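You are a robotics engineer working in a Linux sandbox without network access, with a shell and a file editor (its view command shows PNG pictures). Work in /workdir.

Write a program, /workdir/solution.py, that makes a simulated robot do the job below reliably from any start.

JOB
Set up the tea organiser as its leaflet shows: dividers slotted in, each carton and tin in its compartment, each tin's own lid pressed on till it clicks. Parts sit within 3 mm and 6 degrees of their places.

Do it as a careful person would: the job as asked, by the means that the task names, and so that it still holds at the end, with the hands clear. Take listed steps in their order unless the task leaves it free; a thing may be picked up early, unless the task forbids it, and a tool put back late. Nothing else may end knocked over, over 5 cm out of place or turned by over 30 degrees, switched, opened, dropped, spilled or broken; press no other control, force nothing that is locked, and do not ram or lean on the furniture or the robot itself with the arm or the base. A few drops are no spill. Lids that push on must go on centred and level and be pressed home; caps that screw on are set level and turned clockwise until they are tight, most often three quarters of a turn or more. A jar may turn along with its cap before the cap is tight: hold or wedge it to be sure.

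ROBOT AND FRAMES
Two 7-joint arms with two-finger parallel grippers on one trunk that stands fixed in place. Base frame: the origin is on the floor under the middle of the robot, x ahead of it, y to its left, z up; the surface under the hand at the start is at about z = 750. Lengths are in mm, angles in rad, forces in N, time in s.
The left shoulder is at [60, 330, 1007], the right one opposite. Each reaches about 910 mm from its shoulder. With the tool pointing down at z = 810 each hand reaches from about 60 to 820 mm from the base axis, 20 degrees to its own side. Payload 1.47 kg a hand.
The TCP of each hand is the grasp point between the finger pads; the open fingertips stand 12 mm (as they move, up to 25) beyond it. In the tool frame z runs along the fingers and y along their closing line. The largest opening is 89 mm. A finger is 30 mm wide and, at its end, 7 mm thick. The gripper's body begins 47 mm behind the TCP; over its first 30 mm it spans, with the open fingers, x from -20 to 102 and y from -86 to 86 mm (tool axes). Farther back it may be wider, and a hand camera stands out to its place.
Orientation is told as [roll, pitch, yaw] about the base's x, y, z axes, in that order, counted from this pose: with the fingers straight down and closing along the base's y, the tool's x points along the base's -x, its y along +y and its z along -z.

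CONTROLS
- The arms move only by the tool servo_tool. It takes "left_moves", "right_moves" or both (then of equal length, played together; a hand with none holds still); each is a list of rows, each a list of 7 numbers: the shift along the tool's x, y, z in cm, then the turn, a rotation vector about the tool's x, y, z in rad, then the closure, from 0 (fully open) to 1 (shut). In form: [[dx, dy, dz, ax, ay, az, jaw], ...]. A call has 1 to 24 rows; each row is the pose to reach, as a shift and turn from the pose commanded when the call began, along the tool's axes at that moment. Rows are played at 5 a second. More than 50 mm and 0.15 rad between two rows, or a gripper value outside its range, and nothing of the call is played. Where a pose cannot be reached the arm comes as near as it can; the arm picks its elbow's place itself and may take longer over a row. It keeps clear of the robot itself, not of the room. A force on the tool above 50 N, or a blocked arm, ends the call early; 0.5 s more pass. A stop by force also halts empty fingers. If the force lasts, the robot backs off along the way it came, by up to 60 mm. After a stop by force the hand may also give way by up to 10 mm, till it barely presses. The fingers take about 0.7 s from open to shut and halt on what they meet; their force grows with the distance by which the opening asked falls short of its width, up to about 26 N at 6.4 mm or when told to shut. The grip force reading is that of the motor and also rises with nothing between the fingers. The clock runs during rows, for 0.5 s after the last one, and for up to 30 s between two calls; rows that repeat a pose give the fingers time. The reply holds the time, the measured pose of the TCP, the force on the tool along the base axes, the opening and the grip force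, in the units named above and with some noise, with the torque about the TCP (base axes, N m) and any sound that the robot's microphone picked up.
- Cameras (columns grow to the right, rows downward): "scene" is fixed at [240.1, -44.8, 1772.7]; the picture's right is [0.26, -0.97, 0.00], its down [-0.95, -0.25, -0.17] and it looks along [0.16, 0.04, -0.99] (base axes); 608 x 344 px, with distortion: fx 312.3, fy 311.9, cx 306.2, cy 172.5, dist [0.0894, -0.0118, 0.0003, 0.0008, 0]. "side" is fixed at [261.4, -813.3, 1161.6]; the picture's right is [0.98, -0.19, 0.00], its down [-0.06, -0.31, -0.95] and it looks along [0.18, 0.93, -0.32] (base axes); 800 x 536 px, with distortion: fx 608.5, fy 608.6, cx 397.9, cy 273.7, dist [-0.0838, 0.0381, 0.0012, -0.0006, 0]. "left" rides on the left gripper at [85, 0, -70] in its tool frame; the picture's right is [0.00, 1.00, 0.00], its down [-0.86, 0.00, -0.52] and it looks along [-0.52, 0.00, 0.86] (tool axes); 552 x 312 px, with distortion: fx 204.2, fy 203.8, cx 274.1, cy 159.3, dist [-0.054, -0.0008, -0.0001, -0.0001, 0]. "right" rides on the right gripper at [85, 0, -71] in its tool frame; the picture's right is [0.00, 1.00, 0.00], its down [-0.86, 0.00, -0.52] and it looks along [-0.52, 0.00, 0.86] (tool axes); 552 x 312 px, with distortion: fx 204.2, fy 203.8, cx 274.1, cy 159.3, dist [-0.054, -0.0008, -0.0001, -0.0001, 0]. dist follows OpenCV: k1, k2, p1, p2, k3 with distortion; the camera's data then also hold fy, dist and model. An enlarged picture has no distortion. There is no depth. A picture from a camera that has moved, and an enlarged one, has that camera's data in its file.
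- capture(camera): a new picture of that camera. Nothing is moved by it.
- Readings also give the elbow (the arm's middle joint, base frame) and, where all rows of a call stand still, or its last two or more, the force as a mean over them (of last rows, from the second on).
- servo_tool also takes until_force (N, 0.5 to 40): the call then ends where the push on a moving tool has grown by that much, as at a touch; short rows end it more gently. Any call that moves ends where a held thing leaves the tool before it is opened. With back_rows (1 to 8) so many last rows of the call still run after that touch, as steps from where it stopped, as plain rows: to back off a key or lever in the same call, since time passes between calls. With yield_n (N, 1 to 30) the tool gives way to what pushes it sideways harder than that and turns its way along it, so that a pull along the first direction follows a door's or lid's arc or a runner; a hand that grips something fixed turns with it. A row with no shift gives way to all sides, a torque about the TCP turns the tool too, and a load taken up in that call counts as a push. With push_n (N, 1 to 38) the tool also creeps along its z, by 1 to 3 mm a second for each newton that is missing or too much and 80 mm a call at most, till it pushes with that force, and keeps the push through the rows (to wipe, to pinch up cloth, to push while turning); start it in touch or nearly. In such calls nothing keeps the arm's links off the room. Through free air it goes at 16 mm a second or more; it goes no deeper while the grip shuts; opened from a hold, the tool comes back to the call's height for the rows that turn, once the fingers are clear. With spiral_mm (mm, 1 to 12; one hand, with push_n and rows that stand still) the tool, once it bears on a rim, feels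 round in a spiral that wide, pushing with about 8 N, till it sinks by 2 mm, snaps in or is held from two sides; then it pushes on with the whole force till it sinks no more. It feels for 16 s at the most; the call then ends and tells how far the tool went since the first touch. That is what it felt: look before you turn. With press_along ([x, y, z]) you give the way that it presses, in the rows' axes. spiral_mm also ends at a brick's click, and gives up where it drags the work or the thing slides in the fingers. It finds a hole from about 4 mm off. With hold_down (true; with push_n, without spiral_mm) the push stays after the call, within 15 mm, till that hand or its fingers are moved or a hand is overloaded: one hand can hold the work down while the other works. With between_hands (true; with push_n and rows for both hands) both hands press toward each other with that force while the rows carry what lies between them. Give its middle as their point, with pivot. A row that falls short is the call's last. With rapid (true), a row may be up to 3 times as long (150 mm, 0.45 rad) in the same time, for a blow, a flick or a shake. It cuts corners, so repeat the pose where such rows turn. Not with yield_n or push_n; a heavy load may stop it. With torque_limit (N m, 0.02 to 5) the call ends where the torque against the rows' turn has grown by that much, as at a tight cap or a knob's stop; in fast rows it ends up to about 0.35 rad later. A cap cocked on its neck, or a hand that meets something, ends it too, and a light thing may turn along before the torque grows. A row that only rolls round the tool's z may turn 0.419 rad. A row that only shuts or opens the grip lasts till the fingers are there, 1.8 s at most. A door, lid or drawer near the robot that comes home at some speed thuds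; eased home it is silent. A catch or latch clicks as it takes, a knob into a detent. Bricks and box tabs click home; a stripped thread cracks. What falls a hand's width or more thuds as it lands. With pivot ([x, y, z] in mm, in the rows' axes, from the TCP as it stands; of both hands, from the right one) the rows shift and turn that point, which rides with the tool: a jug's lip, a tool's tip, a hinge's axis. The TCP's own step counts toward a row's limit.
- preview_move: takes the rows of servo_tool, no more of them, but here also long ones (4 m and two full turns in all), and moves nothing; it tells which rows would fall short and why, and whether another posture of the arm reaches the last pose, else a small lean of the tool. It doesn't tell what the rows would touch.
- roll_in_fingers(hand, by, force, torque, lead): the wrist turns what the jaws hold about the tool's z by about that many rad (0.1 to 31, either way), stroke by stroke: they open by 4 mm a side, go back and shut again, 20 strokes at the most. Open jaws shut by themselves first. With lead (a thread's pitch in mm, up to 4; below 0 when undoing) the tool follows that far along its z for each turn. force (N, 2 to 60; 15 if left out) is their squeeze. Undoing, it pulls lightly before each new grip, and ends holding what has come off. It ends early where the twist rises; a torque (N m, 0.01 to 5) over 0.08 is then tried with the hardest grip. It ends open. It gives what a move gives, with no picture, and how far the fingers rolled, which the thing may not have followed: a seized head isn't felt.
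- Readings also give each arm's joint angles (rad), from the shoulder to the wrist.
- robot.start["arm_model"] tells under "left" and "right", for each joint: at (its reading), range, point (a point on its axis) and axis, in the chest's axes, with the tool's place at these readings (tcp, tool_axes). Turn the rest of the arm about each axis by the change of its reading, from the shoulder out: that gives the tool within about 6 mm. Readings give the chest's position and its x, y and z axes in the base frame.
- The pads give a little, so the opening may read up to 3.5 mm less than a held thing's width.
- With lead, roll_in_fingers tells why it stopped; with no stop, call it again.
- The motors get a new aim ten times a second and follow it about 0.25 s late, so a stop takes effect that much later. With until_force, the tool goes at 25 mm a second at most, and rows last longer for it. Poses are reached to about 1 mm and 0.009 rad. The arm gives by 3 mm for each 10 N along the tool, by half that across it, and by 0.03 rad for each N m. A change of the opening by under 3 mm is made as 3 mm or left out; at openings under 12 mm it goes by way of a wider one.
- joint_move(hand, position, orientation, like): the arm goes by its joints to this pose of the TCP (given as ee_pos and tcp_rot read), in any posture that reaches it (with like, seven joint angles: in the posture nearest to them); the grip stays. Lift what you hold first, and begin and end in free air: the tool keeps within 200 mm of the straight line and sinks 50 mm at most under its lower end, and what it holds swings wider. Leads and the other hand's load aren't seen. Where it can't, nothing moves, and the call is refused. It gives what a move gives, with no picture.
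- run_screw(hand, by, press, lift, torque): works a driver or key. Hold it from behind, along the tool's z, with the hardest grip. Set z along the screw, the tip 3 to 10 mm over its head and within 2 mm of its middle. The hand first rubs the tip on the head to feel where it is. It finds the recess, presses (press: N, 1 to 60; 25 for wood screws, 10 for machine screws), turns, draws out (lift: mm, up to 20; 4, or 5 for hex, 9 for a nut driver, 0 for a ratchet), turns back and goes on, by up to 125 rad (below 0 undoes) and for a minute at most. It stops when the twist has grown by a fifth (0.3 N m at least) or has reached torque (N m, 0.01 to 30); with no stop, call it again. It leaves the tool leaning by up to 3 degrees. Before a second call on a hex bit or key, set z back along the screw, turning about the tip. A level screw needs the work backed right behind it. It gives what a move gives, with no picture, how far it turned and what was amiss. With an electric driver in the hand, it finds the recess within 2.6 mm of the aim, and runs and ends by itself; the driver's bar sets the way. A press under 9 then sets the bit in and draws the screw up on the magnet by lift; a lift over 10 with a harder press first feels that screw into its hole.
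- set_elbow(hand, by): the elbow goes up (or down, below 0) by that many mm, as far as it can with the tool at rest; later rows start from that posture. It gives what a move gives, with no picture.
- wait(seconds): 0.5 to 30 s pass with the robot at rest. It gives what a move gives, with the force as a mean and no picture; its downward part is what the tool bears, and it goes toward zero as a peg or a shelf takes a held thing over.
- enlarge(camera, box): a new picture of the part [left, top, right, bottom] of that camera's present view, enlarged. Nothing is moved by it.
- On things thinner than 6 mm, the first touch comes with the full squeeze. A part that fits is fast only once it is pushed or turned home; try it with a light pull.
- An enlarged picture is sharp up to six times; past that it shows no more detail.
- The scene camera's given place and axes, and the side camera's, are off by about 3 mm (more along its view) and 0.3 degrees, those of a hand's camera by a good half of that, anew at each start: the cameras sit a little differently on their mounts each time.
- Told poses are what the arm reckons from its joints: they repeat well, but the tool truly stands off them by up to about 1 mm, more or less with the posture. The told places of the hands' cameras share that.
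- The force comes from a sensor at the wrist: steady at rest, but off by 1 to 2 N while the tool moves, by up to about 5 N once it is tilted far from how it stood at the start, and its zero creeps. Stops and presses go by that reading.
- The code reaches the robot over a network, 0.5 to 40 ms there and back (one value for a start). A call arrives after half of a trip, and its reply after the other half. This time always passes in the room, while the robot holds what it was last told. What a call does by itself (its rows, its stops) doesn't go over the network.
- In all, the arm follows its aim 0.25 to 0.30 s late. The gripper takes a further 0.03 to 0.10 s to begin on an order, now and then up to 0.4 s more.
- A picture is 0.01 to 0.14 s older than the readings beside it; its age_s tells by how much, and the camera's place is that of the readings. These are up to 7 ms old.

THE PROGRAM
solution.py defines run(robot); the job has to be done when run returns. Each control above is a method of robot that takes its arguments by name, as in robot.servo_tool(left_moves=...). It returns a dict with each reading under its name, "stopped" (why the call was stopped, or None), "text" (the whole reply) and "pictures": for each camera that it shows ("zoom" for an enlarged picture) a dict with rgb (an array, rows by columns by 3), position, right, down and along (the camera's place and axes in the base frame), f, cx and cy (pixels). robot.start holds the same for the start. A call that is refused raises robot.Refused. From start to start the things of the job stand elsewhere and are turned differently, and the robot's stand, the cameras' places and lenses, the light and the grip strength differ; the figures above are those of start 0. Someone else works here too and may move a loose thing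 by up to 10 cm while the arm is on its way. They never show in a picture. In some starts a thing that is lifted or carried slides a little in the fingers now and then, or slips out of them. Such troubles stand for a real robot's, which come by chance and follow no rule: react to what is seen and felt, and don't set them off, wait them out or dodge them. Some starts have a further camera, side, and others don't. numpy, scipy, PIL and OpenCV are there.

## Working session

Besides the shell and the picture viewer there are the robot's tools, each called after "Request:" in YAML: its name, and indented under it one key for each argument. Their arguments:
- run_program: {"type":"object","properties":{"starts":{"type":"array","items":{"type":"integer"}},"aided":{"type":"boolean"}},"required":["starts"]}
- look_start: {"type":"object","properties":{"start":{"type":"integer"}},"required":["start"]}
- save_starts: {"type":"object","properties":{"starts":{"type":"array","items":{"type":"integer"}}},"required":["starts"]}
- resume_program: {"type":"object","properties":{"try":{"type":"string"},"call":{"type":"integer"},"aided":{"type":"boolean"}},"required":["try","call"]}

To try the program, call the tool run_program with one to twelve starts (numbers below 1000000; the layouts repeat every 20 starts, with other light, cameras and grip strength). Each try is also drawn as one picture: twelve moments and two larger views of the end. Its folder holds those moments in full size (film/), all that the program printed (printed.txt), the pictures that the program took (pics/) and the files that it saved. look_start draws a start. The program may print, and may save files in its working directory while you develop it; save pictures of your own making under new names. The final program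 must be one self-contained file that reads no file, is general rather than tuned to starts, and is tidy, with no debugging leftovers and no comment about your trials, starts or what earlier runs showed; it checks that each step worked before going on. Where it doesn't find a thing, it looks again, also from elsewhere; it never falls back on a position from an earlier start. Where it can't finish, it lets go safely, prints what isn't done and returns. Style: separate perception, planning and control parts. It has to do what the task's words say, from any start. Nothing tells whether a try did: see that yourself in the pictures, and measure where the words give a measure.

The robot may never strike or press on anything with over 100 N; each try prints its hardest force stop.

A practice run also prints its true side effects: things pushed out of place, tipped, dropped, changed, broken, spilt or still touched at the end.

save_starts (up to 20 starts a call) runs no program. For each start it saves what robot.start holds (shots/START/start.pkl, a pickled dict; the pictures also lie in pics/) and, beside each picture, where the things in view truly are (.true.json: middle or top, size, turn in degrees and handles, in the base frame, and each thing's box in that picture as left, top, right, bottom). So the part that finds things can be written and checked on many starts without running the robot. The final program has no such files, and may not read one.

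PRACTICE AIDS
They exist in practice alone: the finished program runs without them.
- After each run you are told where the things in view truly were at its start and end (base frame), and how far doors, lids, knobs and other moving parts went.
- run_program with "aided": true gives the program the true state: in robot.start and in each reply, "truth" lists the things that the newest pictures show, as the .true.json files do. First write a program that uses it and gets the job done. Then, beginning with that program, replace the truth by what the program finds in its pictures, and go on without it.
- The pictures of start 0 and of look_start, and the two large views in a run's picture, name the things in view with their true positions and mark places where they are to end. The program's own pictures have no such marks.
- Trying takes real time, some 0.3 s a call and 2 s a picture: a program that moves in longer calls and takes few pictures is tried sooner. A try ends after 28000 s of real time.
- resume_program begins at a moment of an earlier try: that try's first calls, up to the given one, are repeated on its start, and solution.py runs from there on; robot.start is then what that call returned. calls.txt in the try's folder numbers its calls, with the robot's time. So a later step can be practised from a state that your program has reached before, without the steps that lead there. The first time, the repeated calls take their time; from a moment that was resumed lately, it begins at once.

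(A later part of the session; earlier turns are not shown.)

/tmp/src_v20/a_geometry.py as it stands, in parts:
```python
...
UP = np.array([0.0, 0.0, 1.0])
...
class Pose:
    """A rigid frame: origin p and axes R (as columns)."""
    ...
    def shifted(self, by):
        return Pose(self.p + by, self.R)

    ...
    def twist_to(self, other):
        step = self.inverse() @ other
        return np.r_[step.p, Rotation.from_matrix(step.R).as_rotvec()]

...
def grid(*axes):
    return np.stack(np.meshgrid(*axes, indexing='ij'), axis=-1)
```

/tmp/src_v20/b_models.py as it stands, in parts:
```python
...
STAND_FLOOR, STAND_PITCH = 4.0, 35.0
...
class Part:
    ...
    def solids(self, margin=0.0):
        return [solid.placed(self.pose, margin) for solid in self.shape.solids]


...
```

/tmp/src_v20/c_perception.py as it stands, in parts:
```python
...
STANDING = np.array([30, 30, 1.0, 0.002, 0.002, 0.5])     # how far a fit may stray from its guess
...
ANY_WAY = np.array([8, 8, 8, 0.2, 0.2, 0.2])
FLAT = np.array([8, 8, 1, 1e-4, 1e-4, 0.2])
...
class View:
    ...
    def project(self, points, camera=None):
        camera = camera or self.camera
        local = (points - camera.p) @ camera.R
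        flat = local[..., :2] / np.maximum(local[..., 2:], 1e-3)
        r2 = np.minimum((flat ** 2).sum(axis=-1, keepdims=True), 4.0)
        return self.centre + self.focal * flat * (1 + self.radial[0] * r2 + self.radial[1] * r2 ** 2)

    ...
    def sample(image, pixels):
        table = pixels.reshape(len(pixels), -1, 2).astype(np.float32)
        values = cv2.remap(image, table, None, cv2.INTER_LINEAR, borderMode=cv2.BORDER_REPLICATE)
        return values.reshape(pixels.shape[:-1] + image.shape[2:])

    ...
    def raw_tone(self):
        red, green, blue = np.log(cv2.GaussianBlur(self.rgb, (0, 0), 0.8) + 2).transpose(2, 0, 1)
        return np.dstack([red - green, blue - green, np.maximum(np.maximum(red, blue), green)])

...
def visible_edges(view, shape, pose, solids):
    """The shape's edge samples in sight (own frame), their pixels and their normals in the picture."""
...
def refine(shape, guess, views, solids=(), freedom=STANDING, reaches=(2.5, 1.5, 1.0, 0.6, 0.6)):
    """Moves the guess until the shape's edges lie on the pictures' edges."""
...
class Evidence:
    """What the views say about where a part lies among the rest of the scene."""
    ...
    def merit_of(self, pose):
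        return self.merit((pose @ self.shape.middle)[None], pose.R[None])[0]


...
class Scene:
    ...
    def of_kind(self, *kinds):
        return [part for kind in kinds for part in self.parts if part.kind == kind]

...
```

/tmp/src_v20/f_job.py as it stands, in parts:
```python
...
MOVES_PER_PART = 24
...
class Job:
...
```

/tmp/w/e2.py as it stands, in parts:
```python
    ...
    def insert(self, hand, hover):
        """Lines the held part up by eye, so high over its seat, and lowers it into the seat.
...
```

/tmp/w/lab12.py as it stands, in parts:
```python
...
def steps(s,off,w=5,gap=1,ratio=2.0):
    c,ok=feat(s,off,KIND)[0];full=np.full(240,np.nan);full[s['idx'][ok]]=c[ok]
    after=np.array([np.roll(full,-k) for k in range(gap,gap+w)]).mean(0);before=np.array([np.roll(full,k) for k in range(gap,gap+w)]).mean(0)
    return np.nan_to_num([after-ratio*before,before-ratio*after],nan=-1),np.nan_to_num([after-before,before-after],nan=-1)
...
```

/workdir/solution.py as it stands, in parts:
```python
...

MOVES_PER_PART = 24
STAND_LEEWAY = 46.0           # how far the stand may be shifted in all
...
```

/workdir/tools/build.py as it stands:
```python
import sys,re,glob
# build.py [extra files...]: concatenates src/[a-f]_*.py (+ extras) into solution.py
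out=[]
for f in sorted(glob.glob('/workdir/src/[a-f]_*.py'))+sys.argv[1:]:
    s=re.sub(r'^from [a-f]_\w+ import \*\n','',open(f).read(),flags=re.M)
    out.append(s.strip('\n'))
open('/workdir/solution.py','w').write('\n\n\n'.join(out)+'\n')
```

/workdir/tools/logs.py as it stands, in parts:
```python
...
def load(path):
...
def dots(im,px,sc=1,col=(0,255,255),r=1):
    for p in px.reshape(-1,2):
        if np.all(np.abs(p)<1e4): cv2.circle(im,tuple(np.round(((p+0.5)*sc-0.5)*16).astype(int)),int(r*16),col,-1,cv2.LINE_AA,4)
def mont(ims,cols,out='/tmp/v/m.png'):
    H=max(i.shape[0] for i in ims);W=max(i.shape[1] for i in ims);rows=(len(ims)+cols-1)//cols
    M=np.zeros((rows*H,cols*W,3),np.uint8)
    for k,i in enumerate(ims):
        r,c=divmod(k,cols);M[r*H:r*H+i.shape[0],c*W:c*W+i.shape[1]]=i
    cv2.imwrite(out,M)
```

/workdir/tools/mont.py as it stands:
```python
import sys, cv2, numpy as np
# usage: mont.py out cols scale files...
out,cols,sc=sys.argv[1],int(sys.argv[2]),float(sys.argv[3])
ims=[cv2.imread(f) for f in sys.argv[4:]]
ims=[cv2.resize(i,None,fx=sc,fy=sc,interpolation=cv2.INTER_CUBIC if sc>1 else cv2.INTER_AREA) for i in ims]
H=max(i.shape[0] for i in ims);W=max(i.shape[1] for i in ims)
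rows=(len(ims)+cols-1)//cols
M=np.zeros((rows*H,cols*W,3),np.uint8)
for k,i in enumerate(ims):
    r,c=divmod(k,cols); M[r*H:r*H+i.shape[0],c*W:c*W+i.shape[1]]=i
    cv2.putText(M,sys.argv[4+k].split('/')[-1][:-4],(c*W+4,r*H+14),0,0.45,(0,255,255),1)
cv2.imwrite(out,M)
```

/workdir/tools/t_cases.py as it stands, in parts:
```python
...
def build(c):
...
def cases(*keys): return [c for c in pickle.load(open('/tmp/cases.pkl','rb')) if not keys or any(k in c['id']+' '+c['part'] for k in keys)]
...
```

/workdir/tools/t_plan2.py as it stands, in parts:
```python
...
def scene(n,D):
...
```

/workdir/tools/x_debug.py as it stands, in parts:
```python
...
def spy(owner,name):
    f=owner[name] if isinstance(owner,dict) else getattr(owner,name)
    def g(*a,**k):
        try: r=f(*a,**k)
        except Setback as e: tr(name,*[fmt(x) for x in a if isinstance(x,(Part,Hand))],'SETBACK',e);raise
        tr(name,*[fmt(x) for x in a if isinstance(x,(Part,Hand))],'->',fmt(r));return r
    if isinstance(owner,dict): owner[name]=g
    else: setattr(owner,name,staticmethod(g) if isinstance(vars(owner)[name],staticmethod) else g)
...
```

```bash
cd /workdir && sed -n 283,598p src/c_perception.py
```

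```text
                  for across in (np.linspace(-1.5, 1.5, 13), np.r_[-aside, aside]))
    change = colour_change(on, 5)
    least = np.clip(0.5 * np.minimum(change, colour_change(on - beside, 5)).max(), 0.007, 0.015)
    peaks = (change == ndimage.maximum_filter1d(change, 9)) & (change > least)
    return along[peaks.argmax()] if peaks.any() else 0.0


def divider_in_fingers(shape, guess, far_view, near_view):
    """A held divider's pose by its top, which is all that shows of it.  The end next to the camera tells
    by its width whether it has sunk.  If so, the far end or notch tells whether the rest has followed."""
    length, _, height = shape.size
    eye, inset = guess.inverse() @ near_view.camera.p, 15.0
    spot = Pose.level(np.sign(eye[0]) * (length / 2 - inset), 0, height, np.pi * (eye[0] < 0))
    middle, width = top_sides(guess @ spot, near_view)
    sunk = (DIVIDER_TOP / width - 1) * (eye[2] - height)
    top = guess @ spot @ Pose((0, middle, -sunk * (sunk > 2.8)))
    top = top @ Pose((top_end(top @ Pose((inset, 0, 0)), near_view), 0, 0))
    if sunk > 2.8:
        span = shape.top_run - inset
        far = top @ Pose.level(-span, 0, 0, np.pi)
        eye = far.inverse() @ far_view.camera.p
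        beyond = top_end(far, far_view)
        top = top @ Pose(R=turn([0, beyond * eye[2] / (beyond - eye[0]) / span, 0]))
    return top @ spot.inverse()


def locate_held(shape, guess, tool, views):
    """Finds a part in the fingers, where it may have slid along the pads or swung between them."""
    if shape.kind == 'divider':
        start = divider_in_fingers(shape, guess, *views)
        return refine(shape, start, views, freedom=HELD_EDGE_ON, reaches=(1.0, 0.6, 0.4, 0.4))
    kept = refine(shape, guess, views, freedom=HELD_FAST)
    if kept.support > 0.92:
        return kept
    sideways, load = np.outer(np.arange(-6, 6.1, 0.75), tool.R[:, 0]), tool.inverse() @ guess
    fits = []
    for drop in np.arange(-3, 19, 3.0):
        poses = [tool.nudged([0, 0, drop, 0, swing, 0]) @ load for swing in np.arange(-4, 5) * 0.035]
        start = best_of(shape, poses, sideways, views, (), 1.0)
        fits.append(refine(shape, start, views, freedom=HELD))
    slid = max(fits, key=lambda fit: fit.support)
    return slid if slid.support > kept.support + 0.05 else kept


def remount(views, correction):
    for view in views:
        view.camera = view.told.nudged(correction)


def fit_mounting(shape, guess, views, correction):
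    """Improves the correction of a hand camera's mounting together with the pose of a part in its views."""
    freedom, pose = np.array([30, 30, 0.05, 0.002, 0.002, 0.5, 1.0, 1.0, 1.5, 0.002, 0.002, 0.002]), guess
    remount(views, correction)
    sightings = [locate(shape, pose, [view]).pose for view in views]
    for reach in (1.5, 1.0, 1.0, 0.6, 0.6):
        system = [np.diag(1 / freedom)]
        wanted = [-np.r_[guess.twist_to(pose), correction] / freedom]
        for view, seen in zip(views, sightings or [pose] * len(views)):
            slopes, offsets, _ = edge_equations(view, shape, seen, (), reach)
            system.append(slopes)
            wanted.append(offsets + slopes[:, :6] @ pose.twist_to(seen))
        step = np.linalg.lstsq(np.vstack(system), np.concatenate(wanted), rcond=None)[0]
        pose, correction, sightings = pose.nudged(step[:6]), correction + step[6:], None
        remount(views, correction)
    return correction, refine(shape, pose, views, reaches=(0.6,))


def calibrate(shape, pose, views):
    """The error of a hand camera's told mounting, from views of one part with the wrist turned.
    It is largest along the view, so the fit sets out from several depths."""
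    fits = [fit_mounting(shape, pose, views, depth * np.eye(6)[2]) for depth in (0, -4, 4, -8, 8)]
    correction, fit = max(fits, key=lambda found: found[1].support)
    remount(views, correction)
    return correction, fit


def align(view, part):
    """Shifts a fixed camera's told place so that its picture shows the part where it is."""
    fit = locate(part.shape, part.pose, [view], reach=12.0, freedom=STANDING * (1, 1, 0.01, 1, 1, 1))
    view.camera = view.camera.shifted(part.pose.p - fit.pose.p)


# ---- Searching the table ---------------------------------------------------------------

def plan_view(views, images, covers, xs, ys, z):
    """What the views' images show, on average, at a level plane.  What is covered is left out."""
    spots = grid(xs, ys, [z])[:, :, 0]
    total, count = np.zeros(spots.shape[:2]), np.zeros(spots.shape[:2])
    for view, image, cover in zip(views, images, covers):
        pixels = view.project(spots)
        clear = view.clear(pixels) & (view.sample(cover, pixels) < 0.5)
        total += view.sample(image, pixels) * clear
        count += clear
    return (total / np.maximum(count, 1)).astype(np.float32)


def footprint_kernel(shape, yaw, cell):
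    """A filter that answers to the shape's footprint with a clear margin around it."""
    half = np.array(shape.size[:2]) / 2
    span = np.arange(-(np.hypot(*half) + 14) // cell, (np.hypot(*half) + 14) // cell + 2)
    span = (span - span.mean()) * cell
    local = grid(span, span) @ turn(UP * yaw)[:2, :2]
    outside = (abs(local) - half).max(axis=2) if shape.symmetry else np.linalg.norm(local, axis=2) - half[0]
    core, margin = outside < -2, (outside > 3) & (outside < 14)
    return (core / core.sum() - margin / margin.sum()).astype(np.float32)


def proposals(part, views, area, solids, table, count):
    """Scores and poses of a part in the area, the best first: where its colour fills its form.
    Its walls count less than its top, since they take on the tint of what lies around."""
    shape, cell = part.shape, 4.0
    reach = np.hypot(*shape.size[:2]) / 2 + 14
    xs, ys = (np.arange(low - reach, high + reach, cell) for low, high in area.T)
    surfaces = [view.surface(part) for view in views]
    covers = [view.silhouette(solids) * (1 - surface) for view, surface in zip(views, surfaces)]
    levels = TABLE + shape.size[2] * np.array([0.1, 0.5, 0.95])
    layers = [plan_view(views, surfaces, covers, xs, ys, z) for z in levels]
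    filled = layers[-1] * (1 + np.min(layers, axis=0)) / 2
    yaws = np.arange(0, shape.symmetry, 12 / shape.size[0]) if shape.symmetry else [0.0]
    scores = np.array([cv2.filter2D(filled, -1, footprint_kernel(shape, yaw, cell)) for yaw in yaws])
    score = scores.max(axis=0)
    if shape.kind == 'tin':
        wall = plan_view(views, [view.mask(part.colour) for view in views], covers, xs, ys, levels[0])
        score *= ramp(ndimage.uniform_filter(wall, 11), 0.0, 0.25)
    spots = grid(xs, ys)
    score *= ((spots >= area[0]) & (spots <= area[1])).all(axis=2)
    feet = grid(xs, ys, [TABLE + 3])[:, :, 0]
    score *= table.distance(feet) < 45
    for solid in solids:
        score *= solid.distance(feet) > 15
    found = []
    while len(found) < count and score.max() > 0.1:
        i, j = np.unravel_index(score.argmax(), score.shape)
        found.append((score[i, j], Pose.level(xs[i], ys[j], TABLE, yaws[scores[:, i, j].argmax()])))
        score[np.linalg.norm(spots - spots[i, j], axis=2) < 28] = 0
    return found


def colour_share(part, pose, views, solids=()):
    """The share of the part's surface in sight that has its colour (of a tin: its wall's)."""
    length, width, height = part.shape.size
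    if part.kind == 'tin':
        points = np.vstack([circle(26.0, z, 24) for z in (12, 20, 52, 55)])
        normals = points * (1, 1, 0) / 26.0
    else:
        inset = np.linspace(-0.3, 0.3, 5)
        points = grid(inset * length, inset * width, [height]).reshape(-1, 3)
        normals = np.tile(UP, (len(points), 1))
    points, normals = pose @ points, normals @ pose.R.T
    own = [solid.placed(pose, -0.25) for solid in part.shape.solids]
    matching, total = 0.0, 1e-6
    for view in views:
        rays = view.camera.p - points
        facing = np.maximum((rays * normals).sum(axis=1), 0) / np.linalg.norm(rays, axis=1)
        weights = facing ** 3 * view.sees(points, [*own, *solids])
        matching += weights @ view.sample(view.mask(part.colour), view.project(points))
        total += weights.sum()
    return matching / total


def search(part, views, area, solids, table):
    """The best fit of a part that stands on the table within the area, or None."""
    best, best_merit = None, 0.2
    guesses = proposals(part, views, area, solids, table, 8)
    for score, guess in guesses:
        weight = (score / guesses[0][0]) ** 0.3
        if best_merit > min(0.8, 0.95 * weight):
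            break
        fit = locate(part.shape, guess, views, solids, reach=14.0, swing=24 / part.shape.size[0])
        merit = weight * fit.support * min(1.0, colour_share(part, fit.pose, views, solids) / 0.3)
        if merit > best_merit:
            best, best_merit = fit, merit
    return best


def with_leaflet(filled, voxels, feet):
    """The filled voxels, with a wedge in place of the leaflet's board.  It has the largest of the feet."""
    patches, _ = ndimage.label(ndimage.binary_dilation(feet, iterations=2))
    board = feet & (patches == np.bincount(patches.ravel(), feet.ravel()).argmax())
    front_x, front_y = voxels[board.argmax(axis=0), np.arange(board.shape[1]), 0][board.any(axis=0), :2].T
    if len(front_y) < 50:
        return filled
    slant, offset = siegelslopes(front_x, front_y)
    edge = front_y[abs(front_x - offset - slant * front_y) < 8]
    if len(edge) < 50:
        return filled
    x, y, z = np.moveaxis(voxels, -1, 0)
    behind = x - offset - slant * y
    zone = (behind > -25) & (edge[0] - 15 < y) & (y < edge[-1] + 15)
    return np.where(zone, z - TABLE < LEAFLET_SLOPE * behind, filled)


# ---- Searching for a part that may lie any way up, on anything ---------------------------

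class Relief:
    """A map of the greatest height of the obstacles within some distance."""
    CELL = 5.0
    CORNERS = WORK_AREA + [[-250], [250]]

    def __init__(self, obstacles, distance):
        heights = np.full((np.ptp(self.CORNERS, axis=0) / self.CELL + 1).astype(int), TABLE)
        np.maximum.at(heights, self.cells(obstacles), obstacles[:, 2])
        span = np.arange(-(distance // self.CELL), distance // self.CELL + 1) * self.CELL
        disc = np.hypot(span[:, None], span) <= distance + 2
        self.heights = ndimage.maximum_filter(heights, footprint=disc)

    def cells(self, points):
        cells = np.round((np.clip(points[..., :2], *self.CORNERS) - self.CORNERS[0]) / self.CELL).astype(int)
        return cells[..., 0], cells[..., 1]

    def at(self, points):
        return self.heights[self.cells(points)]


class Evidence:
    """What the views say about where a part lies among the rest of the scene."""
    CELL = 2.0

    def __init__(self, part, views, area, scene):
        self.shape, self.views, self.area = part.shape, views, area
        others = scene.known(part)
        solids = [solid for other in others for solid in other.solids()]
        self.depths = [view.depth([*solids, *view.blockers]) for view in views]
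        if part.kind == 'lid':            # it goes over the tins' necks
            solids = scene.solids(part, *scene.of_kind('tin')) + [
                tin.solids()[0] for tin in others if tin.kind == 'tin']
        colours = [part.colour, 'metal'] if part.kind == 'tin' else [part.colour]
        self.votes = [self.vote(view, colours, others, scene.table) for view in views]
        self.corner = area[0] - 100
        self.heights = self.ground(np.array([self.corner, area[1] + 100]), solids, scene)
        length, width, height = part.shape.size
        self.spacing = np.sqrt((length * width + (length + width) * height) / 60)
        points, self.normals = part.shape.skin(self.spacing)
        self.points = points - part.shape.middle
        self.bare = points[:, 2] > (LID_SEAT if part.kind == 'tin' else np.inf)
        self.takes_tint = part.colour == 'white'
        self.blur(self.spacing)

    def ground(self, area, solids, scene):
        """A map of the heights on which a part could rest.  It falls away beyond the table,
        and leaves no room where other things stand."""
        spots = grid(*(np.arange(low, high, self.CELL) for low, high in area.T), [TABLE])[:, :, 0]
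        heights = TABLE + 1e5 * (1 - first_hit(solids, spots.mean(axis=(0, 1)) + UP * 1e5, spots))
        taken = ndimage.minimum_filter(Relief(scene.clutter, 10.0).at(spots), 21) > TABLE + 35
        beyond = np.maximum(scene.table.distance(spots) - 45, 0)
        return ndimage.minimum_filter(heights, 2) - beyond + 300 * taken

    @staticmethod
    def vote(view, colours, others, table):
        """Per pixel and colour: 1 for that colour, -1 for the table or a known part, between for all else.
        Beyond the table's top, greys tell nothing: they are the floor's colours too."""
        explained = np.maximum(view.mask('table'), view.mask('mat'))
        for other in others:
            own = view.silhouette(other.solids()) * view.surface(other)
            if other.kind == 'tin':       # its mouth is bare
                own *= 1 - view.silhouette(other.solids()[1:]) * view.mask(other.colour)
            explained = np.maximum(explained, own)
        top = Solid(np.vstack([table.normals, UP, -UP]), np.r_[table.offsets, TABLE, 1 - TABLE])
        on_top = view.silhouette([top])
        masks = np.dstack([view.mask(colour) * (on_top if colour in GREYS else 1) for colour in colours])
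        return masks - 0.1 * (1 - masks) - 0.9 * explained[..., None]

    def blur(self, width):
        middle = np.array([*self.area.mean(axis=0), TABLE])
        self.blurred = [cv2.GaussianBlur(vote, (0, 0), max(0.5, width * view.pixels_per_mm(middle)))
                        for view, vote in zip(self.views, self.votes)]

    def votes_at(self, points, bare=False):
        """For each view, its votes for the points, coloured or bare; 0 for those that it does not show."""
        for view, vote, depth in zip(self.views, self.blurred, self.depths):
            pixels = view.project(points)
            shown = (points - view.camera.p) @ view.camera.R[:, 2] < view.sample(depth, pixels) + 3
            votes = view.sample(vote, pixels).reshape(*shown.shape, -1)
            yield view, np.where(bare, votes[..., -1], votes[..., 0]) * (shown & view.contains(pixels))

    def gaps(self, points):
        """How high the points are over the table or the known part under them."""
        cells = np.round((points[..., :2] - self.corner) / self.CELL).astype(int)
        cells = np.clip(cells, 0, np.array(self.heights.shape) - 1)
        return points[..., 2] - self.heights[cells[..., 0], cells[..., 1]]

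    def merit(self, middles, axes):
        """For each pose: the votes over its outline's area, less for sinking in or floating.
        White walls take on the table's tint, so that this tells little against them."""
        points = middles[:, None] + self.points @ axes.transpose(0, 2, 1)
        least = np.where(self.takes_tint & (axes[:, 2] @ unit(self.normals).T < 0.7), -0.2, -1.0)
        total = 0.0
        for view, votes in self.votes_at(points, self.bare):
            toward = (unit(view.camera.p - middles)[:, None] @ axes)[:, 0]
            total = total + (np.maximum(votes, least) * np.maximum(toward @ self.normals.T, 0)).sum(axis=1)
        typical = len(self.views) * np.linalg.norm(self.normals, axis=1).sum() / 4
        gaps = self.gaps(points)
        return (total / typical - 0.15 * np.clip(-gaps - 1.5, 0, 10).mean(axis=1)
                - 0.02 * np.maximum(gaps.min(axis=1) - self.spacing / 2, 0))

    def merit_of(self, pose):
        return self.merit((pose @ self.shape.middle)[None], pose.R[None])[0]


def likely_poses(shape, evidence, count):
    """Poses that fit the evidence, found by scattering many and improving the best at random."""
    random = np.random.default_rng(0)
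    spots = random.uniform((*evidence.area[0], TABLE), (*evidence.area[1], TABLE + 150), (400, 400, 3))
    backing = sum(votes for _, votes in evidence.votes_at(spots)) - 0.01 * abs(evidence.gaps(spots) - 20)
    middles = spots.reshape(-1, 3)[np.argsort(-backing.ravel())[:2000]].repeat(10, axis=0)
    stances = Rotation.create_group('O').as_matrix()[random.integers(24, size=len(middles))]
    leans = random.normal(size=middles.shape) * (0.4, 0.4, 0) * random.integers(2, size=(len(middles), 1))
    axes = turn(leans) @ turn(np.outer(random.uniform(0, 2 * np.pi, len(middles)), UP)) @ stances
    merits = np.concatenate(list(map(evidence.merit, np.split(middles, 10), np.split(axes, 10))))
    radius = np.linalg.norm(shape.size) / 2
    for step, keep in ((10.0, 160), (6.0, 100), (3.5, 50), (2.0, 25), (1.0, 12)):
        kept = distinct(shape, middles, axes, merits, keep, 2 * step + 4)
        middles, axes, rows = middles[kept], axes[kept], np.arange(len(kept))
        evidence.blur(max(step / 2, evidence.spacing / 5))
        for _ in range(8):
            moves = random.normal(size=(len(kept), 16, 6)) * step * random.random((len(kept), 16, 1))
```

```bash
cd /workdir/runs/101_start149/pics && python3 /workdir/tools/mont.py /tmp/m.png 3 0.8 094_zoom.png 099_zoom.png 111_zoom.png 122_zoom.png 124_zoom.png 126_zoom.png 130_zoom.png 145_zoom.png 155_zoom.png && python3 -c "
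import cv2;print(cv2.imread('/tmp/m.png').shape)"
```

```text
(831, 1458, 3)
```

View /tmp/m.png

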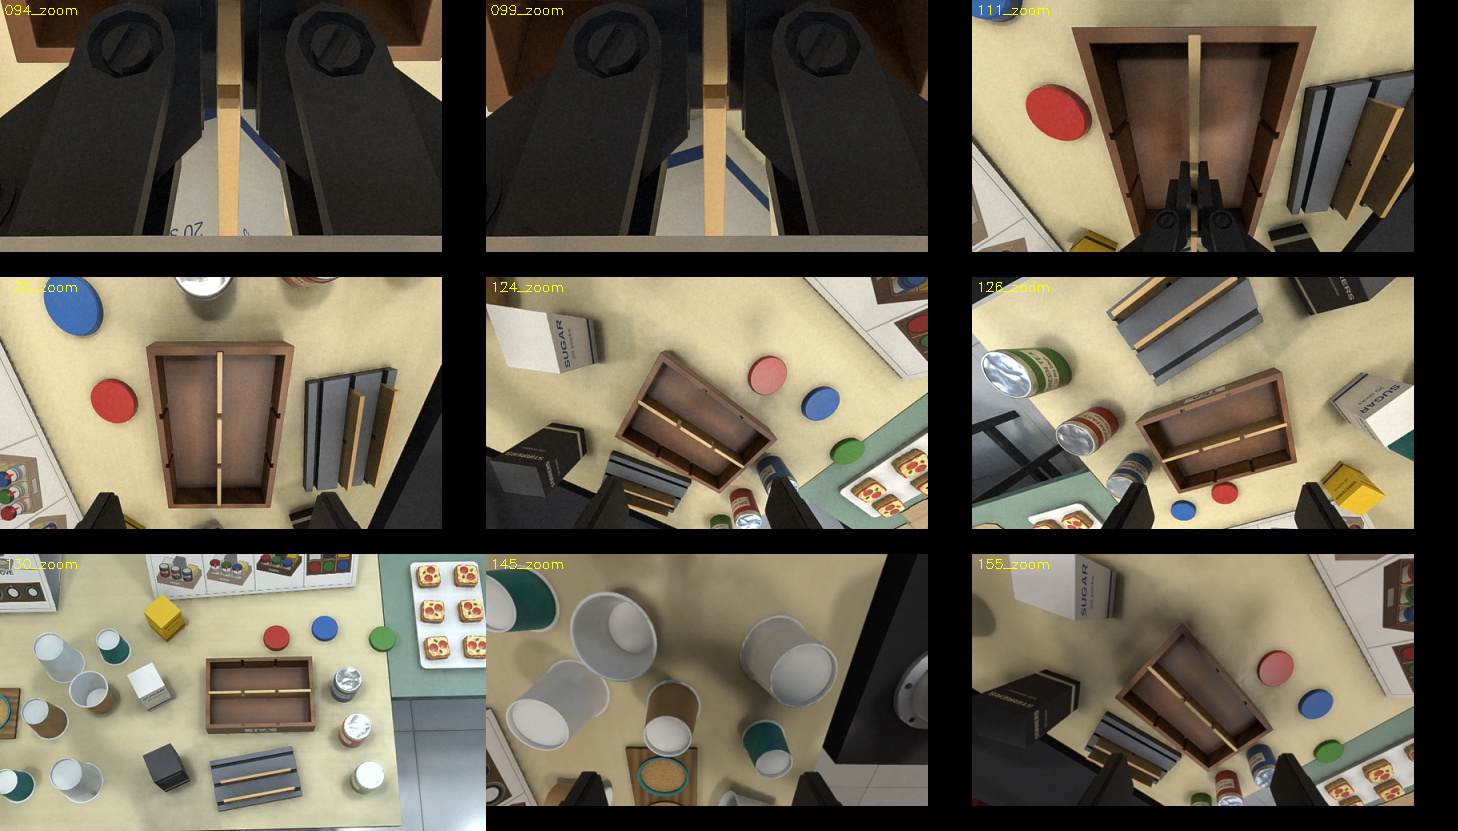

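```bash
cd /workdir && python3 tools/build.py tools/x_debug.py && sed -i 's/^MOVES_PER_PART = 24/MOVES_PER_PART = 5/' solution.py
```

```text
(no output)
```

Request:
run_program:
  starts: [149]
  aided: true

```text
start 149: the program ran to its end; ended at 624 s after 413 calls; force stops 0; side effects: none; picture: runs/102_start149/film.png
truly, at the start (base frame, mm): tea organiser middle [453.0, -50.0, 771.0], turned -90.0 degrees; long divider middle [326.0, -33.0, 772.0], turned -81.0 degrees; short divider middle [257.0, -44.0, 772.0], turned -81.0 degrees; short divider middle [292.0, -39.0, 772.0], turned -81.0 degrees; red tea tin middle [374.0, -227.0, 783.0], turned -176.0 degrees; green tea tin middle [283.0, -243.0, 783.0], turned 164.0 degrees; blue tea tin middle [466.0, -216.0, 783.0], turned -145.0 degrees; sugar carton middle [464.0, 158.0, 794.0], turned 28.0 degrees; stirrer carton middle [305.0, 120.0, 806.0], turned -156.0 degrees; sweetener carton middle [613.0, 136.0, 784.0], turned 135.0 degrees; red tin lid middle [580.0, -86.0, 755.0], turned -60.0 degrees; green tin lid middle [573.0, -302.0, 755.0], turned -84.0 degrees; blue tin lid middle [599.0, -186.0, 755.0], turned 16.0 degrees; large paper cup middle [293.0, 290.0, 796.0], turned -43.0 degrees; medium paper cup middle [453.0, 265.0, 789.0], turned -70.0 degrees; divider stand middle [292.0, -39.0, 757.0], turned -81.0 degrees
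truly, at the end (base frame, mm): tea organiser middle [454.0, -49.0, 771.0], turned -90.0 degrees; long divider middle [454.0, -49.0, 774.0], turned -90.0 degrees; short divider middle [454.0, -82.0, 774.0], turned 180.0 degrees; short divider middle [454.0, -17.0, 774.0], turned 180.0 degrees; red tea tin middle [421.0, 15.0, 789.0], turned -90.0 degrees; green tea tin middle [421.0, -50.0, 789.0], turned -91.0 degrees; blue tea tin middle [421.0, -115.0, 789.0], turned -90.0 degrees; sugar carton middle [487.0, 15.0, 800.0], turned 0.0 degrees; stirrer carton middle [486.0, -50.0, 812.0], turned -180.0 degrees; sweetener carton middle [485.0, -116.0, 790.0], turned 90.0 degrees; red tin lid middle [580.0, -86.0, 755.0], turned -60.0 degrees; green tin lid middle [421.0, -55.0, 824.0], turned -87.0 degrees; blue tin lid middle [599.0, -186.0, 755.0], turned 16.0 degrees; small paper cup middle [288.0, 410.0, 780.0], turned -43.0 degrees; medium paper cup middle [413.0, 360.0, 789.0], turned -43.0 degrees; large paper cup middle [293.0, 545.0, 783.0], turned 47.0 degrees
Stopped (green lid: it slipped out of the fingers). Not done: green lid, red lid, blue lid.
OFF sweetener carton [ 2.  -1.5  0. ] 0.0
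OFF red tin lid [102.  158.5 -64. ] 9.517802178853193e-17
OFF green tin lid [ 6.  -0.5  5. ] 14
OFF blue tin lid [ 72.  177.5 -64. ] 3.5343215230211763e-15
GRADE n 12 worst 202.0 mm 14 deg
381 t576 green lid it slipped out of the fingers
407 t618 green lid it slipped out of the fingers
calls 411 setbacks 2 real 344
```

```bash
cd /workdir && cat > tools/x_restore2.py <<'E'
# practice harness for resume_program: surveys anew; the long divider was let go about its seat
_survey=Job.survey
def _sv(s):
    _survey(s);long,*short=s.scene.of_kind('divider')
    slots=sorted((s.scene.stand.pose@Pose((0,k*STAND_PITCH,STAND_FLOOR)) for k in(-1,0,1)),key=lambda p:p.p[0])
    for d,p in zip(short,slots): d.pose=p
    long.pose,long.holder,long.doubted=(s.scene.organiser.pose@long.place).shifted(UP*LIFT),None,True
    s.scene.steps=s.scene.steps[:1]
LIFT=10;MOVES_PER_PART=2
Job.survey=_sv
spy(globals(),'search_any_way');spy(globals(),'refine') if 0 else None
_run2=run
def run(robot):
    pics={n:robot.capture(camera=n)['pictures'][n] for n in('left','right','scene')}
    r=robot.wait(seconds=0.5);r['pictures']=pics;r['truth']=robot.capture(camera='scene').get('truth');robot.start=r
    _run2(robot)
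E
python3 tools/build.py tools/x_debug.py tools/x_restore2.py; cat tools/t_cases.py; cat tools/logs.py
```

```text
import sys,time,glob;sys.path.insert(0,'/workdir/tools')
from t_any import *
def truth_of(T,part,near):
    w=part.name.split();ts=[t for t in T or [] if (part.kind=='divider' and ' '.join(w[-2:]) in t['name']) or (part.kind!='divider' and w[0] in t['name'] and t['name'].endswith(w[-1]))]
    return min(ts,key=lambda t:np.linalg.norm(t['centre']-near)) if ts else None
def collect():
    out=[]
    for f in sorted(glob.glob('/workdir/runs/*/cases.pkl')):
        cs=pickle.load(open(f,'rb'))
        if not cs: continue
        L,_=pickle.load(open(f.replace('cases','log'),'rb'))
        for c in cs:
            if c['part'] in('organiser','stand') or not c['truth']: continue
            c['views']=[d for d in L if d['call'] in c['calls'] and d['tag'] in('look_around','overview')];c['id']=f.split('/')[-2]+':%d'%max(c['calls']);out.append(c)
    pickle.dump(out,open('/tmp/cases.pkl','wb'));print(len(out))
def build(c):
    S=Scene();V=[]
    for p in S.parts: p.pose=c['poses'][p.name] and Pose(*c['poses'][p.name])
    by={p.name:p for p in S.parts}
    for p in S.parts: p.holder=by.get(c['holders'][p.name])
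    S.table=Solid(*c['table']);S.clutter=c['clutter']
    for d in c['views']:
        v=View.__new__(View);v.__dict__.update(d);v._cache={};v.told=Pose(*d['told']);v.camera=Pose(*d['camera']);v.rgb=d['rgb'].astype(np.float32);v.blockers=[Solid(*b) for b in d['blockers']];V.append(v)
    return S,by[c['part']],V
def solve(c):
    S,p,V=build(c);t0=time.time()
    pose=search_any_way(p,V,c['area'],S,[p.pose,p.home.pose@p.place]);pose=pose and pose.pose
    m=(pose or p.pose)@p.shape.middle;t=truth_of(c['truth'],p,m)
    inside=t and ((np.array(t['centre'][:2])>c['area'][0]-15)&(np.array(t['centre'][:2])<c['area'][1]+15)).all()
    if pose is None: return pose,not inside,'%s %s NONE inside=%s'%(c['id'],p.name,inside)
    if t is None: return pose,False,'%s %s no truth, found %s'%(c['id'],p.name,m.round(0))
    e=m-t['centre'];tilt=np.degrees(np.arccos(np.clip(pose.R[2,2],-1,1)))
    return pose,np.linalg.norm(e)<2.5 and abs(tilt-t['tilt'])<4,'%s %s err %s tilt %.0f/%d top %.0f yaw %d %.0fs'%(c['id'],p.name,e.round(1),tilt,t['tilt'],np.degrees(np.arctan2(pose.R[1,2],pose.R[0,2])),t['yaw'],time.time()-t0)
def cases(*keys): return [c for c in pickle.load(open('/tmp/cases.pkl','rb')) if not keys or any(k in c['id']+' '+c['part'] for k in keys)]
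import c_perception as CP
LAST={}
_ei=CP.Evidence.__init__
def ei(s,*a): _ei(s,*a);LAST['e']=s;LAST['solids']=a[3].solids(a[0])
CP.Evidence.__init__=ei
def one(c):
    pose,ok,s=solve(c);e=LAST['e']
    if pose is None: return ok,s
    f=refine(e.shape,pose,e.views,LAST['solids'],ANY_WAY,(0.6,0.6));return ok,s+' SUP %.2f n %d MER %.2f nv %d'%(f.support,f.count,e.merit_of(pose),len(e.views))
if __name__=='__main__':
    if sys.argv[1:]==['collect']: collect();sys.exit()
    from multiprocessing import Pool
    allp='-a' in sys.argv;cs=cases(*[a for a in sys.argv[1:] if a!='-a']);R=Pool(2).map(one,cs,1)
    for ok,s in R:
        if allp or not ok: print('  ' if ok else 'XX',s)
    print(sum(ok for ok,_ in R),'of',len(R))
import sys,pickle,numpy as np,cv2
sys.path.insert(0,'/workdir/src')
from c_perception import *
np.set_printoptions(precision=3,suppress=True,linewidth=200)
def load(path):
    L,T=pickle.load(open(path,'rb'));V=[]
    for d in L:
        v=View.__new__(View);v.__dict__.update(d);v._cache={}
        v.told=Pose(*d['told']);v.camera=Pose(*d['camera']) if 'camera' in d else v.told;v.rgb=d['rgb'].astype(np.float32)
        v.blockers=[Solid(*b) for b in d['blockers']]
        if 'tool' in d:v.tool=Pose(*d['tool'])
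        V.append(v)
    return V,T
def tpose(t): return Pose.level(*t['centre'][:2],t['foot_top_z'][0],np.radians(t['yaw']))
def th(T,n): return [t for t in T if t['name']==n][0]
def img(v,sc=1):
    im=np.ascontiguousarray(v.rgb.astype(np.uint8)[...,::-1])
    return cv2.resize(im,None,fx=sc,fy=sc,interpolation=cv2.INTER_CUBIC) if sc!=1 else im
def dots(im,px,sc=1,col=(0,255,255),r=1):
    for p in px.reshape(-1,2):
        if np.all(np.abs(p)<1e4): cv2.circle(im,tuple(np.round(((p+0.5)*sc-0.5)*16).astype(int)),int(r*16),col,-1,cv2.LINE_AA,4)
def mont(ims,cols,out='/tmp/v/m.png'):
    H=max(i.shape[0] for i in ims);W=max(i.shape[1] for i in ims);rows=(len(ims)+cols-1)//cols
    M=np.zeros((rows*H,cols*W,3),np.uint8)
    for k,i in enumerate(ims):
        r,c=divmod(k,cols);M[r*H:r*H+i.shape[0],c*W:c*W+i.shape[1]]=i
    cv2.imwrite(out,M)
```

Request:
resume_program:
  try: "101_start149"
  call: 99
  aided: true

```text
start 149: the program ran to its end; ended at 426 s after 125 calls; force stops 0; side effects: none; picture: runs/103_start149/film.png
truly, at the start (base frame, mm): tea organiser middle [453.0, -50.0, 771.0], turned -90.0 degrees; long divider middle [326.0, -33.0, 772.0], turned -81.0 degrees; short divider middle [257.0, -44.0, 772.0], turned -81.0 degrees; short divider middle [292.0, -39.0, 772.0], turned -81.0 degrees; red tea tin middle [374.0, -227.0, 783.0], turned -176.0 degrees; green tea tin middle [283.0, -243.0, 783.0], turned 164.0 degrees; blue tea tin middle [466.0, -216.0, 783.0], turned -145.0 degrees; sugar carton middle [464.0, 158.0, 794.0], turned 28.0 degrees; stirrer carton middle [305.0, 120.0, 806.0], turned -156.0 degrees; sweetener carton middle [613.0, 136.0, 784.0], turned 135.0 degrees; red tin lid middle [580.0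, -86.0, 755.0], turned -60.0 degrees; green tin lid middle [573.0, -302.0, 755.0], turned -84.0 degrees; blue tin lid middle [599.0, -186.0, 755.0], turned 16.0 degrees; large paper cup middle [293.0, 290.0, 796.0], turned -43.0 degrees; medium paper cup middle [453.0, 265.0, 789.0], turned -70.0 degrees; divider stand middle [292.0, -39.0, 757.0], turned -81.0 degrees
truly, at the end (base frame, mm): tea organiser middle [453.0, -50.0, 771.0], turned -90.0 degrees; long divider middle [453.0, -50.0, 774.0], turned -90.0 degrees; short divider middle [257.0, -44.0, 772.0], turned -81.0 degrees; short divider middle [292.0, -39.0, 772.0], turned -81.0 degrees; red tea tin middle [374.0, -227.0, 783.0], turned -176.0 degrees; green tea tin middle [283.0, -243.0, 783.0], turned 164.0 degrees; blue tea tin middle [466.0, -216.0, 783.0], turned -145.0 degrees; sugar carton middle [464.0, 158.0, 794.0], turned 28.0 degrees; stirrer carton middle [305.0, 120.0, 806.0], turned -156.0 degrees; sweetener carton middle [613.0, 136.0, 784.0], turned 135.0 degrees; red tin lid middle [580.0, -86.0, 755.0], turned -60.0 degrees; green tin lid middle [573.0, -302.0, 755.0], turned -84.0 degrees; blue tin lid middle [599.0, -186.0, 755.0], turned 16.0 degrees; small paper cup middle [288.0, 410.0, 780.0], turned -43.0 degrees; medium paper cup middle [413.0, 360.0, 789.0], turned -43.0 degrees; large paper cup middle [293.0, 545.0, 783.0], turned 47.0 degrees
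Stopped (long divider: it was not found). Not done: long divider.
OFF short divider [ -26.5 -196.    -2. ] 81.0
OFF short divider [ -21.5 -161.    -2. ] 81.0
OFF red tea tin [242.  -46.5  -6. ] 86.0
OFF green tea tin [ 193.  -137.5   -6. ] 106.0
OFF blue tea tin [101.   45.5  -6. ] 55.0
OFF sugar carton [-143.   -21.5   -6. ] 28.0
OFF stirrer carton [-170.  -180.5   -6. ] 24.0
OFF sweetener carton [-251.   127.5   -6. ] 45.0
OFF red tin lid [101.  159.5 -64. ] 9.517802178853193e-17
OFF green tin lid [252.  152.5 -64. ] 1.0268887469007263e-16
OFF blue tin lid [ 71.  178.5 -64. ] 3.5343215230211763e-15
GRADE n 12 worst 301.4 mm 106 deg
88 t0 long divider it was not found
117 t0 long divider it was not found
calls 119 setbacks 2 real 176
```

```bash
cd /workdir && grep -E "REFIND|search_any|look_near|sight" runs/103_start149/trace.txt | cut -c1-220 | head -30; cat > /tmp/t149.py <<'E'
import sys;sys.path.insert(0,'/workdir/tools')
from t_cases import *
f='/workdir/runs/103_start149/cases.pkl';cs=pickle.load(open(f,'rb'));L,_=pickle.load(open(f.replace('cases','log'),'rb'))
c=cs[0];c['views']=[d for d in L if d['call'] in c['calls'] and d['tag'] in('look_around','overview')]
S,p,V=build(c);seat=p.home.pose@p.place;solids=S.solids(p)
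e=Evidence(p,V,c['area'],S)
print('seat merit',e.merit_of(seat),'tones',[v.table_tone for v in V])
for fr in (ANY_WAY,FLAT,STANDING):
    f=refine(p.shape,seat,V,solids,fr);print(f.support,f.count,seat.twist_to(f.pose),e.merit_of(f.pose))
ims=[]
for v,vote in zip(V,e.votes):
    im=img(v);dots(im,visible_edges(v,p.shape,seat,solids)[1],r=0.6);ims+=[im,cv2.cvtColor((127+127*vote[...,0]).astype(np.uint8),cv2.COLOR_GRAY2BGR)]
    top=seat@grid(np.arange(-90,90,10.),[0],[36]).reshape(-1,3);t=v.sample(v.raw_tone()-v.table_tone,v.project(top));print(np.median(t,axis=0),'warmth',np.median(t[:,0]+.5*t[:,1]))
mont(ims,2,'/tmp/m.png')
E
python3 /tmp/t149.py
```

```text
57 t0 sight sugar carton(463.8 158.0 750.0|27.7 t0.0) -> True
66 t0 sight organiser(452.6 -50.2 750.0|-90.0 t0.0) -> True
66 t0 search_any_way long divider(453.0 -49.7 766.0|-89.9 t0.0) -> None
66 t0 REFIND long divider(453.0 -49.7 766.0|-89.9 t0.0) False in None 8s err [ 0.   0.3 10. ] true [453.0, -50.0, 774.0] -90.0 0
66 t0 look_near long divider(453.0 -49.7 766.0|-89.9 t0.0) -> False
78 t0 sight organiser(453.1 -50.6 750.0|-89.8 t0.0) -> True
78 t0 search_any_way long divider(453.0 -49.7 766.0|-89.9 t0.0) -> None
78 t0 REFIND long divider(453.0 -49.7 766.0|-89.9 t0.0) False in None 15s err [ 0.   0.3 10. ] true [453.0, -50.0, 774.0] -90.0 0
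88 t0 sight organiser(452.7 -50.2 750.0|-90.0 t0.0) -> True
88 t0 search_any_way long divider(453.0 -49.7 766.0|-89.9 t0.0) -> None
88 t0 REFIND long divider(453.0 -49.7 766.0|-89.9 t0.0) False in None 9s err [ 0.   0.3 10. ] true [453.0, -50.0, 774.0] -90.0 0
88 t0 look_near long divider(453.0 -49.7 766.0|-89.9 t0.0) -> False
97 t0 sight organiser(452.8 -50.1 750.0|-90.1 t0.0) -> True
97 t0 search_any_way long divider(453.0 -49.7 766.0|-89.9 t0.0) -> None
97 t0 REFIND long divider(453.0 -49.7 766.0|-89.9 t0.0) False in None 8s err [ 0.   0.3 10. ] true [453.0, -50.0, 774.0] -90.0 0
97 t0 look_near long divider(453.0 -49.7 766.0|-89.9 t0.0) -> False
109 t0 sight organiser(452.9 -50.8 750.0|-89.8 t0.0) -> True
109 t0 search_any_way long divider(453.0 -49.7 766.0|-89.9 t0.0) -> None
109 t0 REFIND long divider(453.0 -49.7 766.0|-89.9 t0.0) False in None 14s err [ 0.   0.3 10. ] true [453.0, -50.0, 774.0] -90.0 0
117 t0 sight organiser(452.8 -50.1 750.0|-90.0 t0.0) -> True
117 t0 search_any_way long divider(453.0 -49.7 766.0|-89.9 t0.0) -> None
117 t0 REFIND long divider(453.0 -49.7 766.0|-89.9 t0.0) False in None 7s err [ 0.   0.3 10. ] true [453.0, -50.0, 774.0] -90.0 0
117 t0 look_near long divider(453.0 -49.7 766.0|-89.9 t0.0) -> False
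seat merit -0.3161979865863814 tones [array([ 0.095, -0.26 ,  4.892], dtype=float32), array([ 0.095, -0.26 ,  4.892], dtype=float32), array([ 0.095, -0.26 ,  4.892], dtype=float32)]
0.9716312056737588 282 [-0.     0.14  -0.597  0.007  0.001 -0.002] -0.3212139807579928
0.9787234042553191 282 [ 0.    -0.103 -0.575  0.     0.    -0.002] -0.31827309155729006
0.975177304964539 282 [ 0.    -0.103 -0.574  0.     0.    -0.002] -0.3182787516464414
[ 0.084 -0.072  0.096] warmth 0.04930907
[ 0.084 -0.04   0.181] warmth 0.060981706
[ 0.068 -0.011  0.171] warmth 0.065026686
```

View /tmp/m.png

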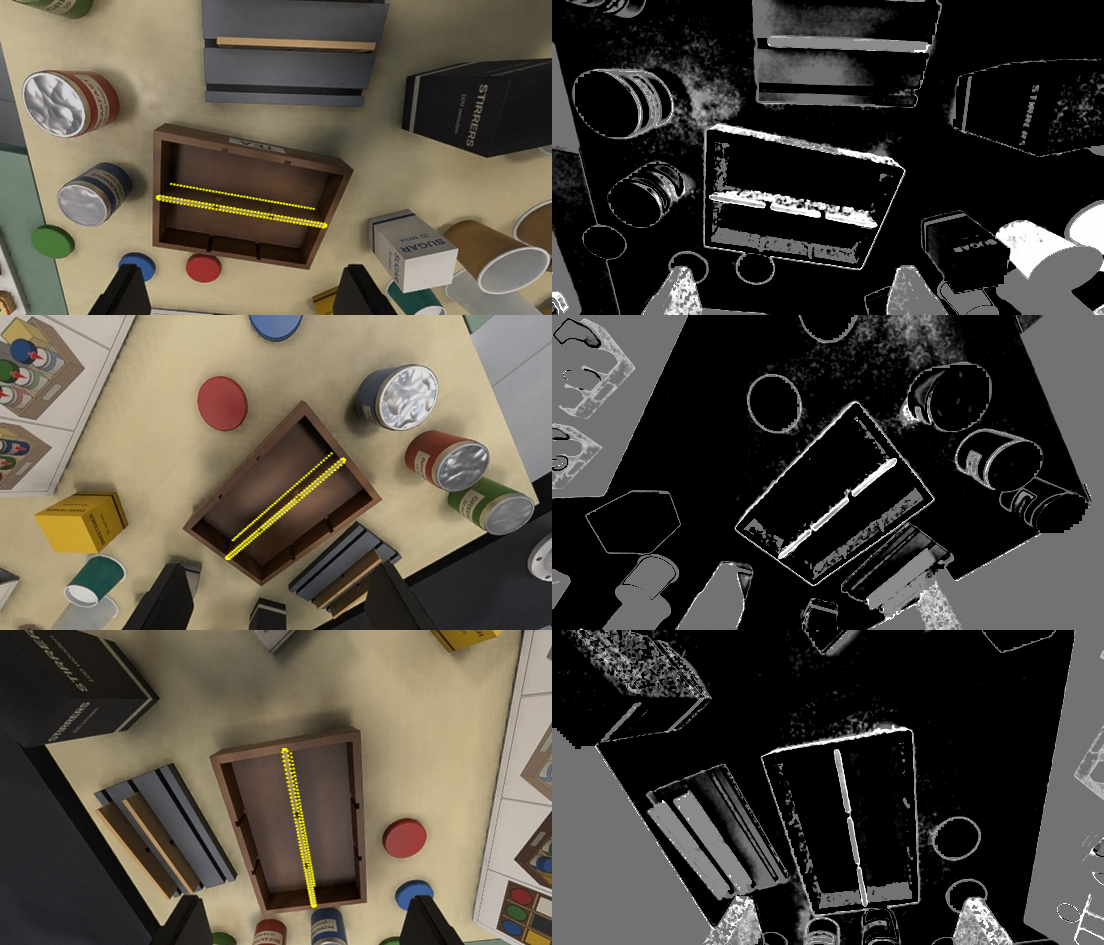

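```bash
cd /workdir && cp /tmp/cases.pkl /tmp/cases_old.pkl && python3 tools/t_cases.py collect && export OMP_NUM_THREADS=1 && time python3 tools/t_cases.py -a divider 2>&1 | cut -c1-170; grep -n "t_cases\|cases" tools/t_white.py | head -3
```

```text
539
Still running in the background as job /tmp/bash_jobs.1000/c81e71926167 (pid 31956).
```

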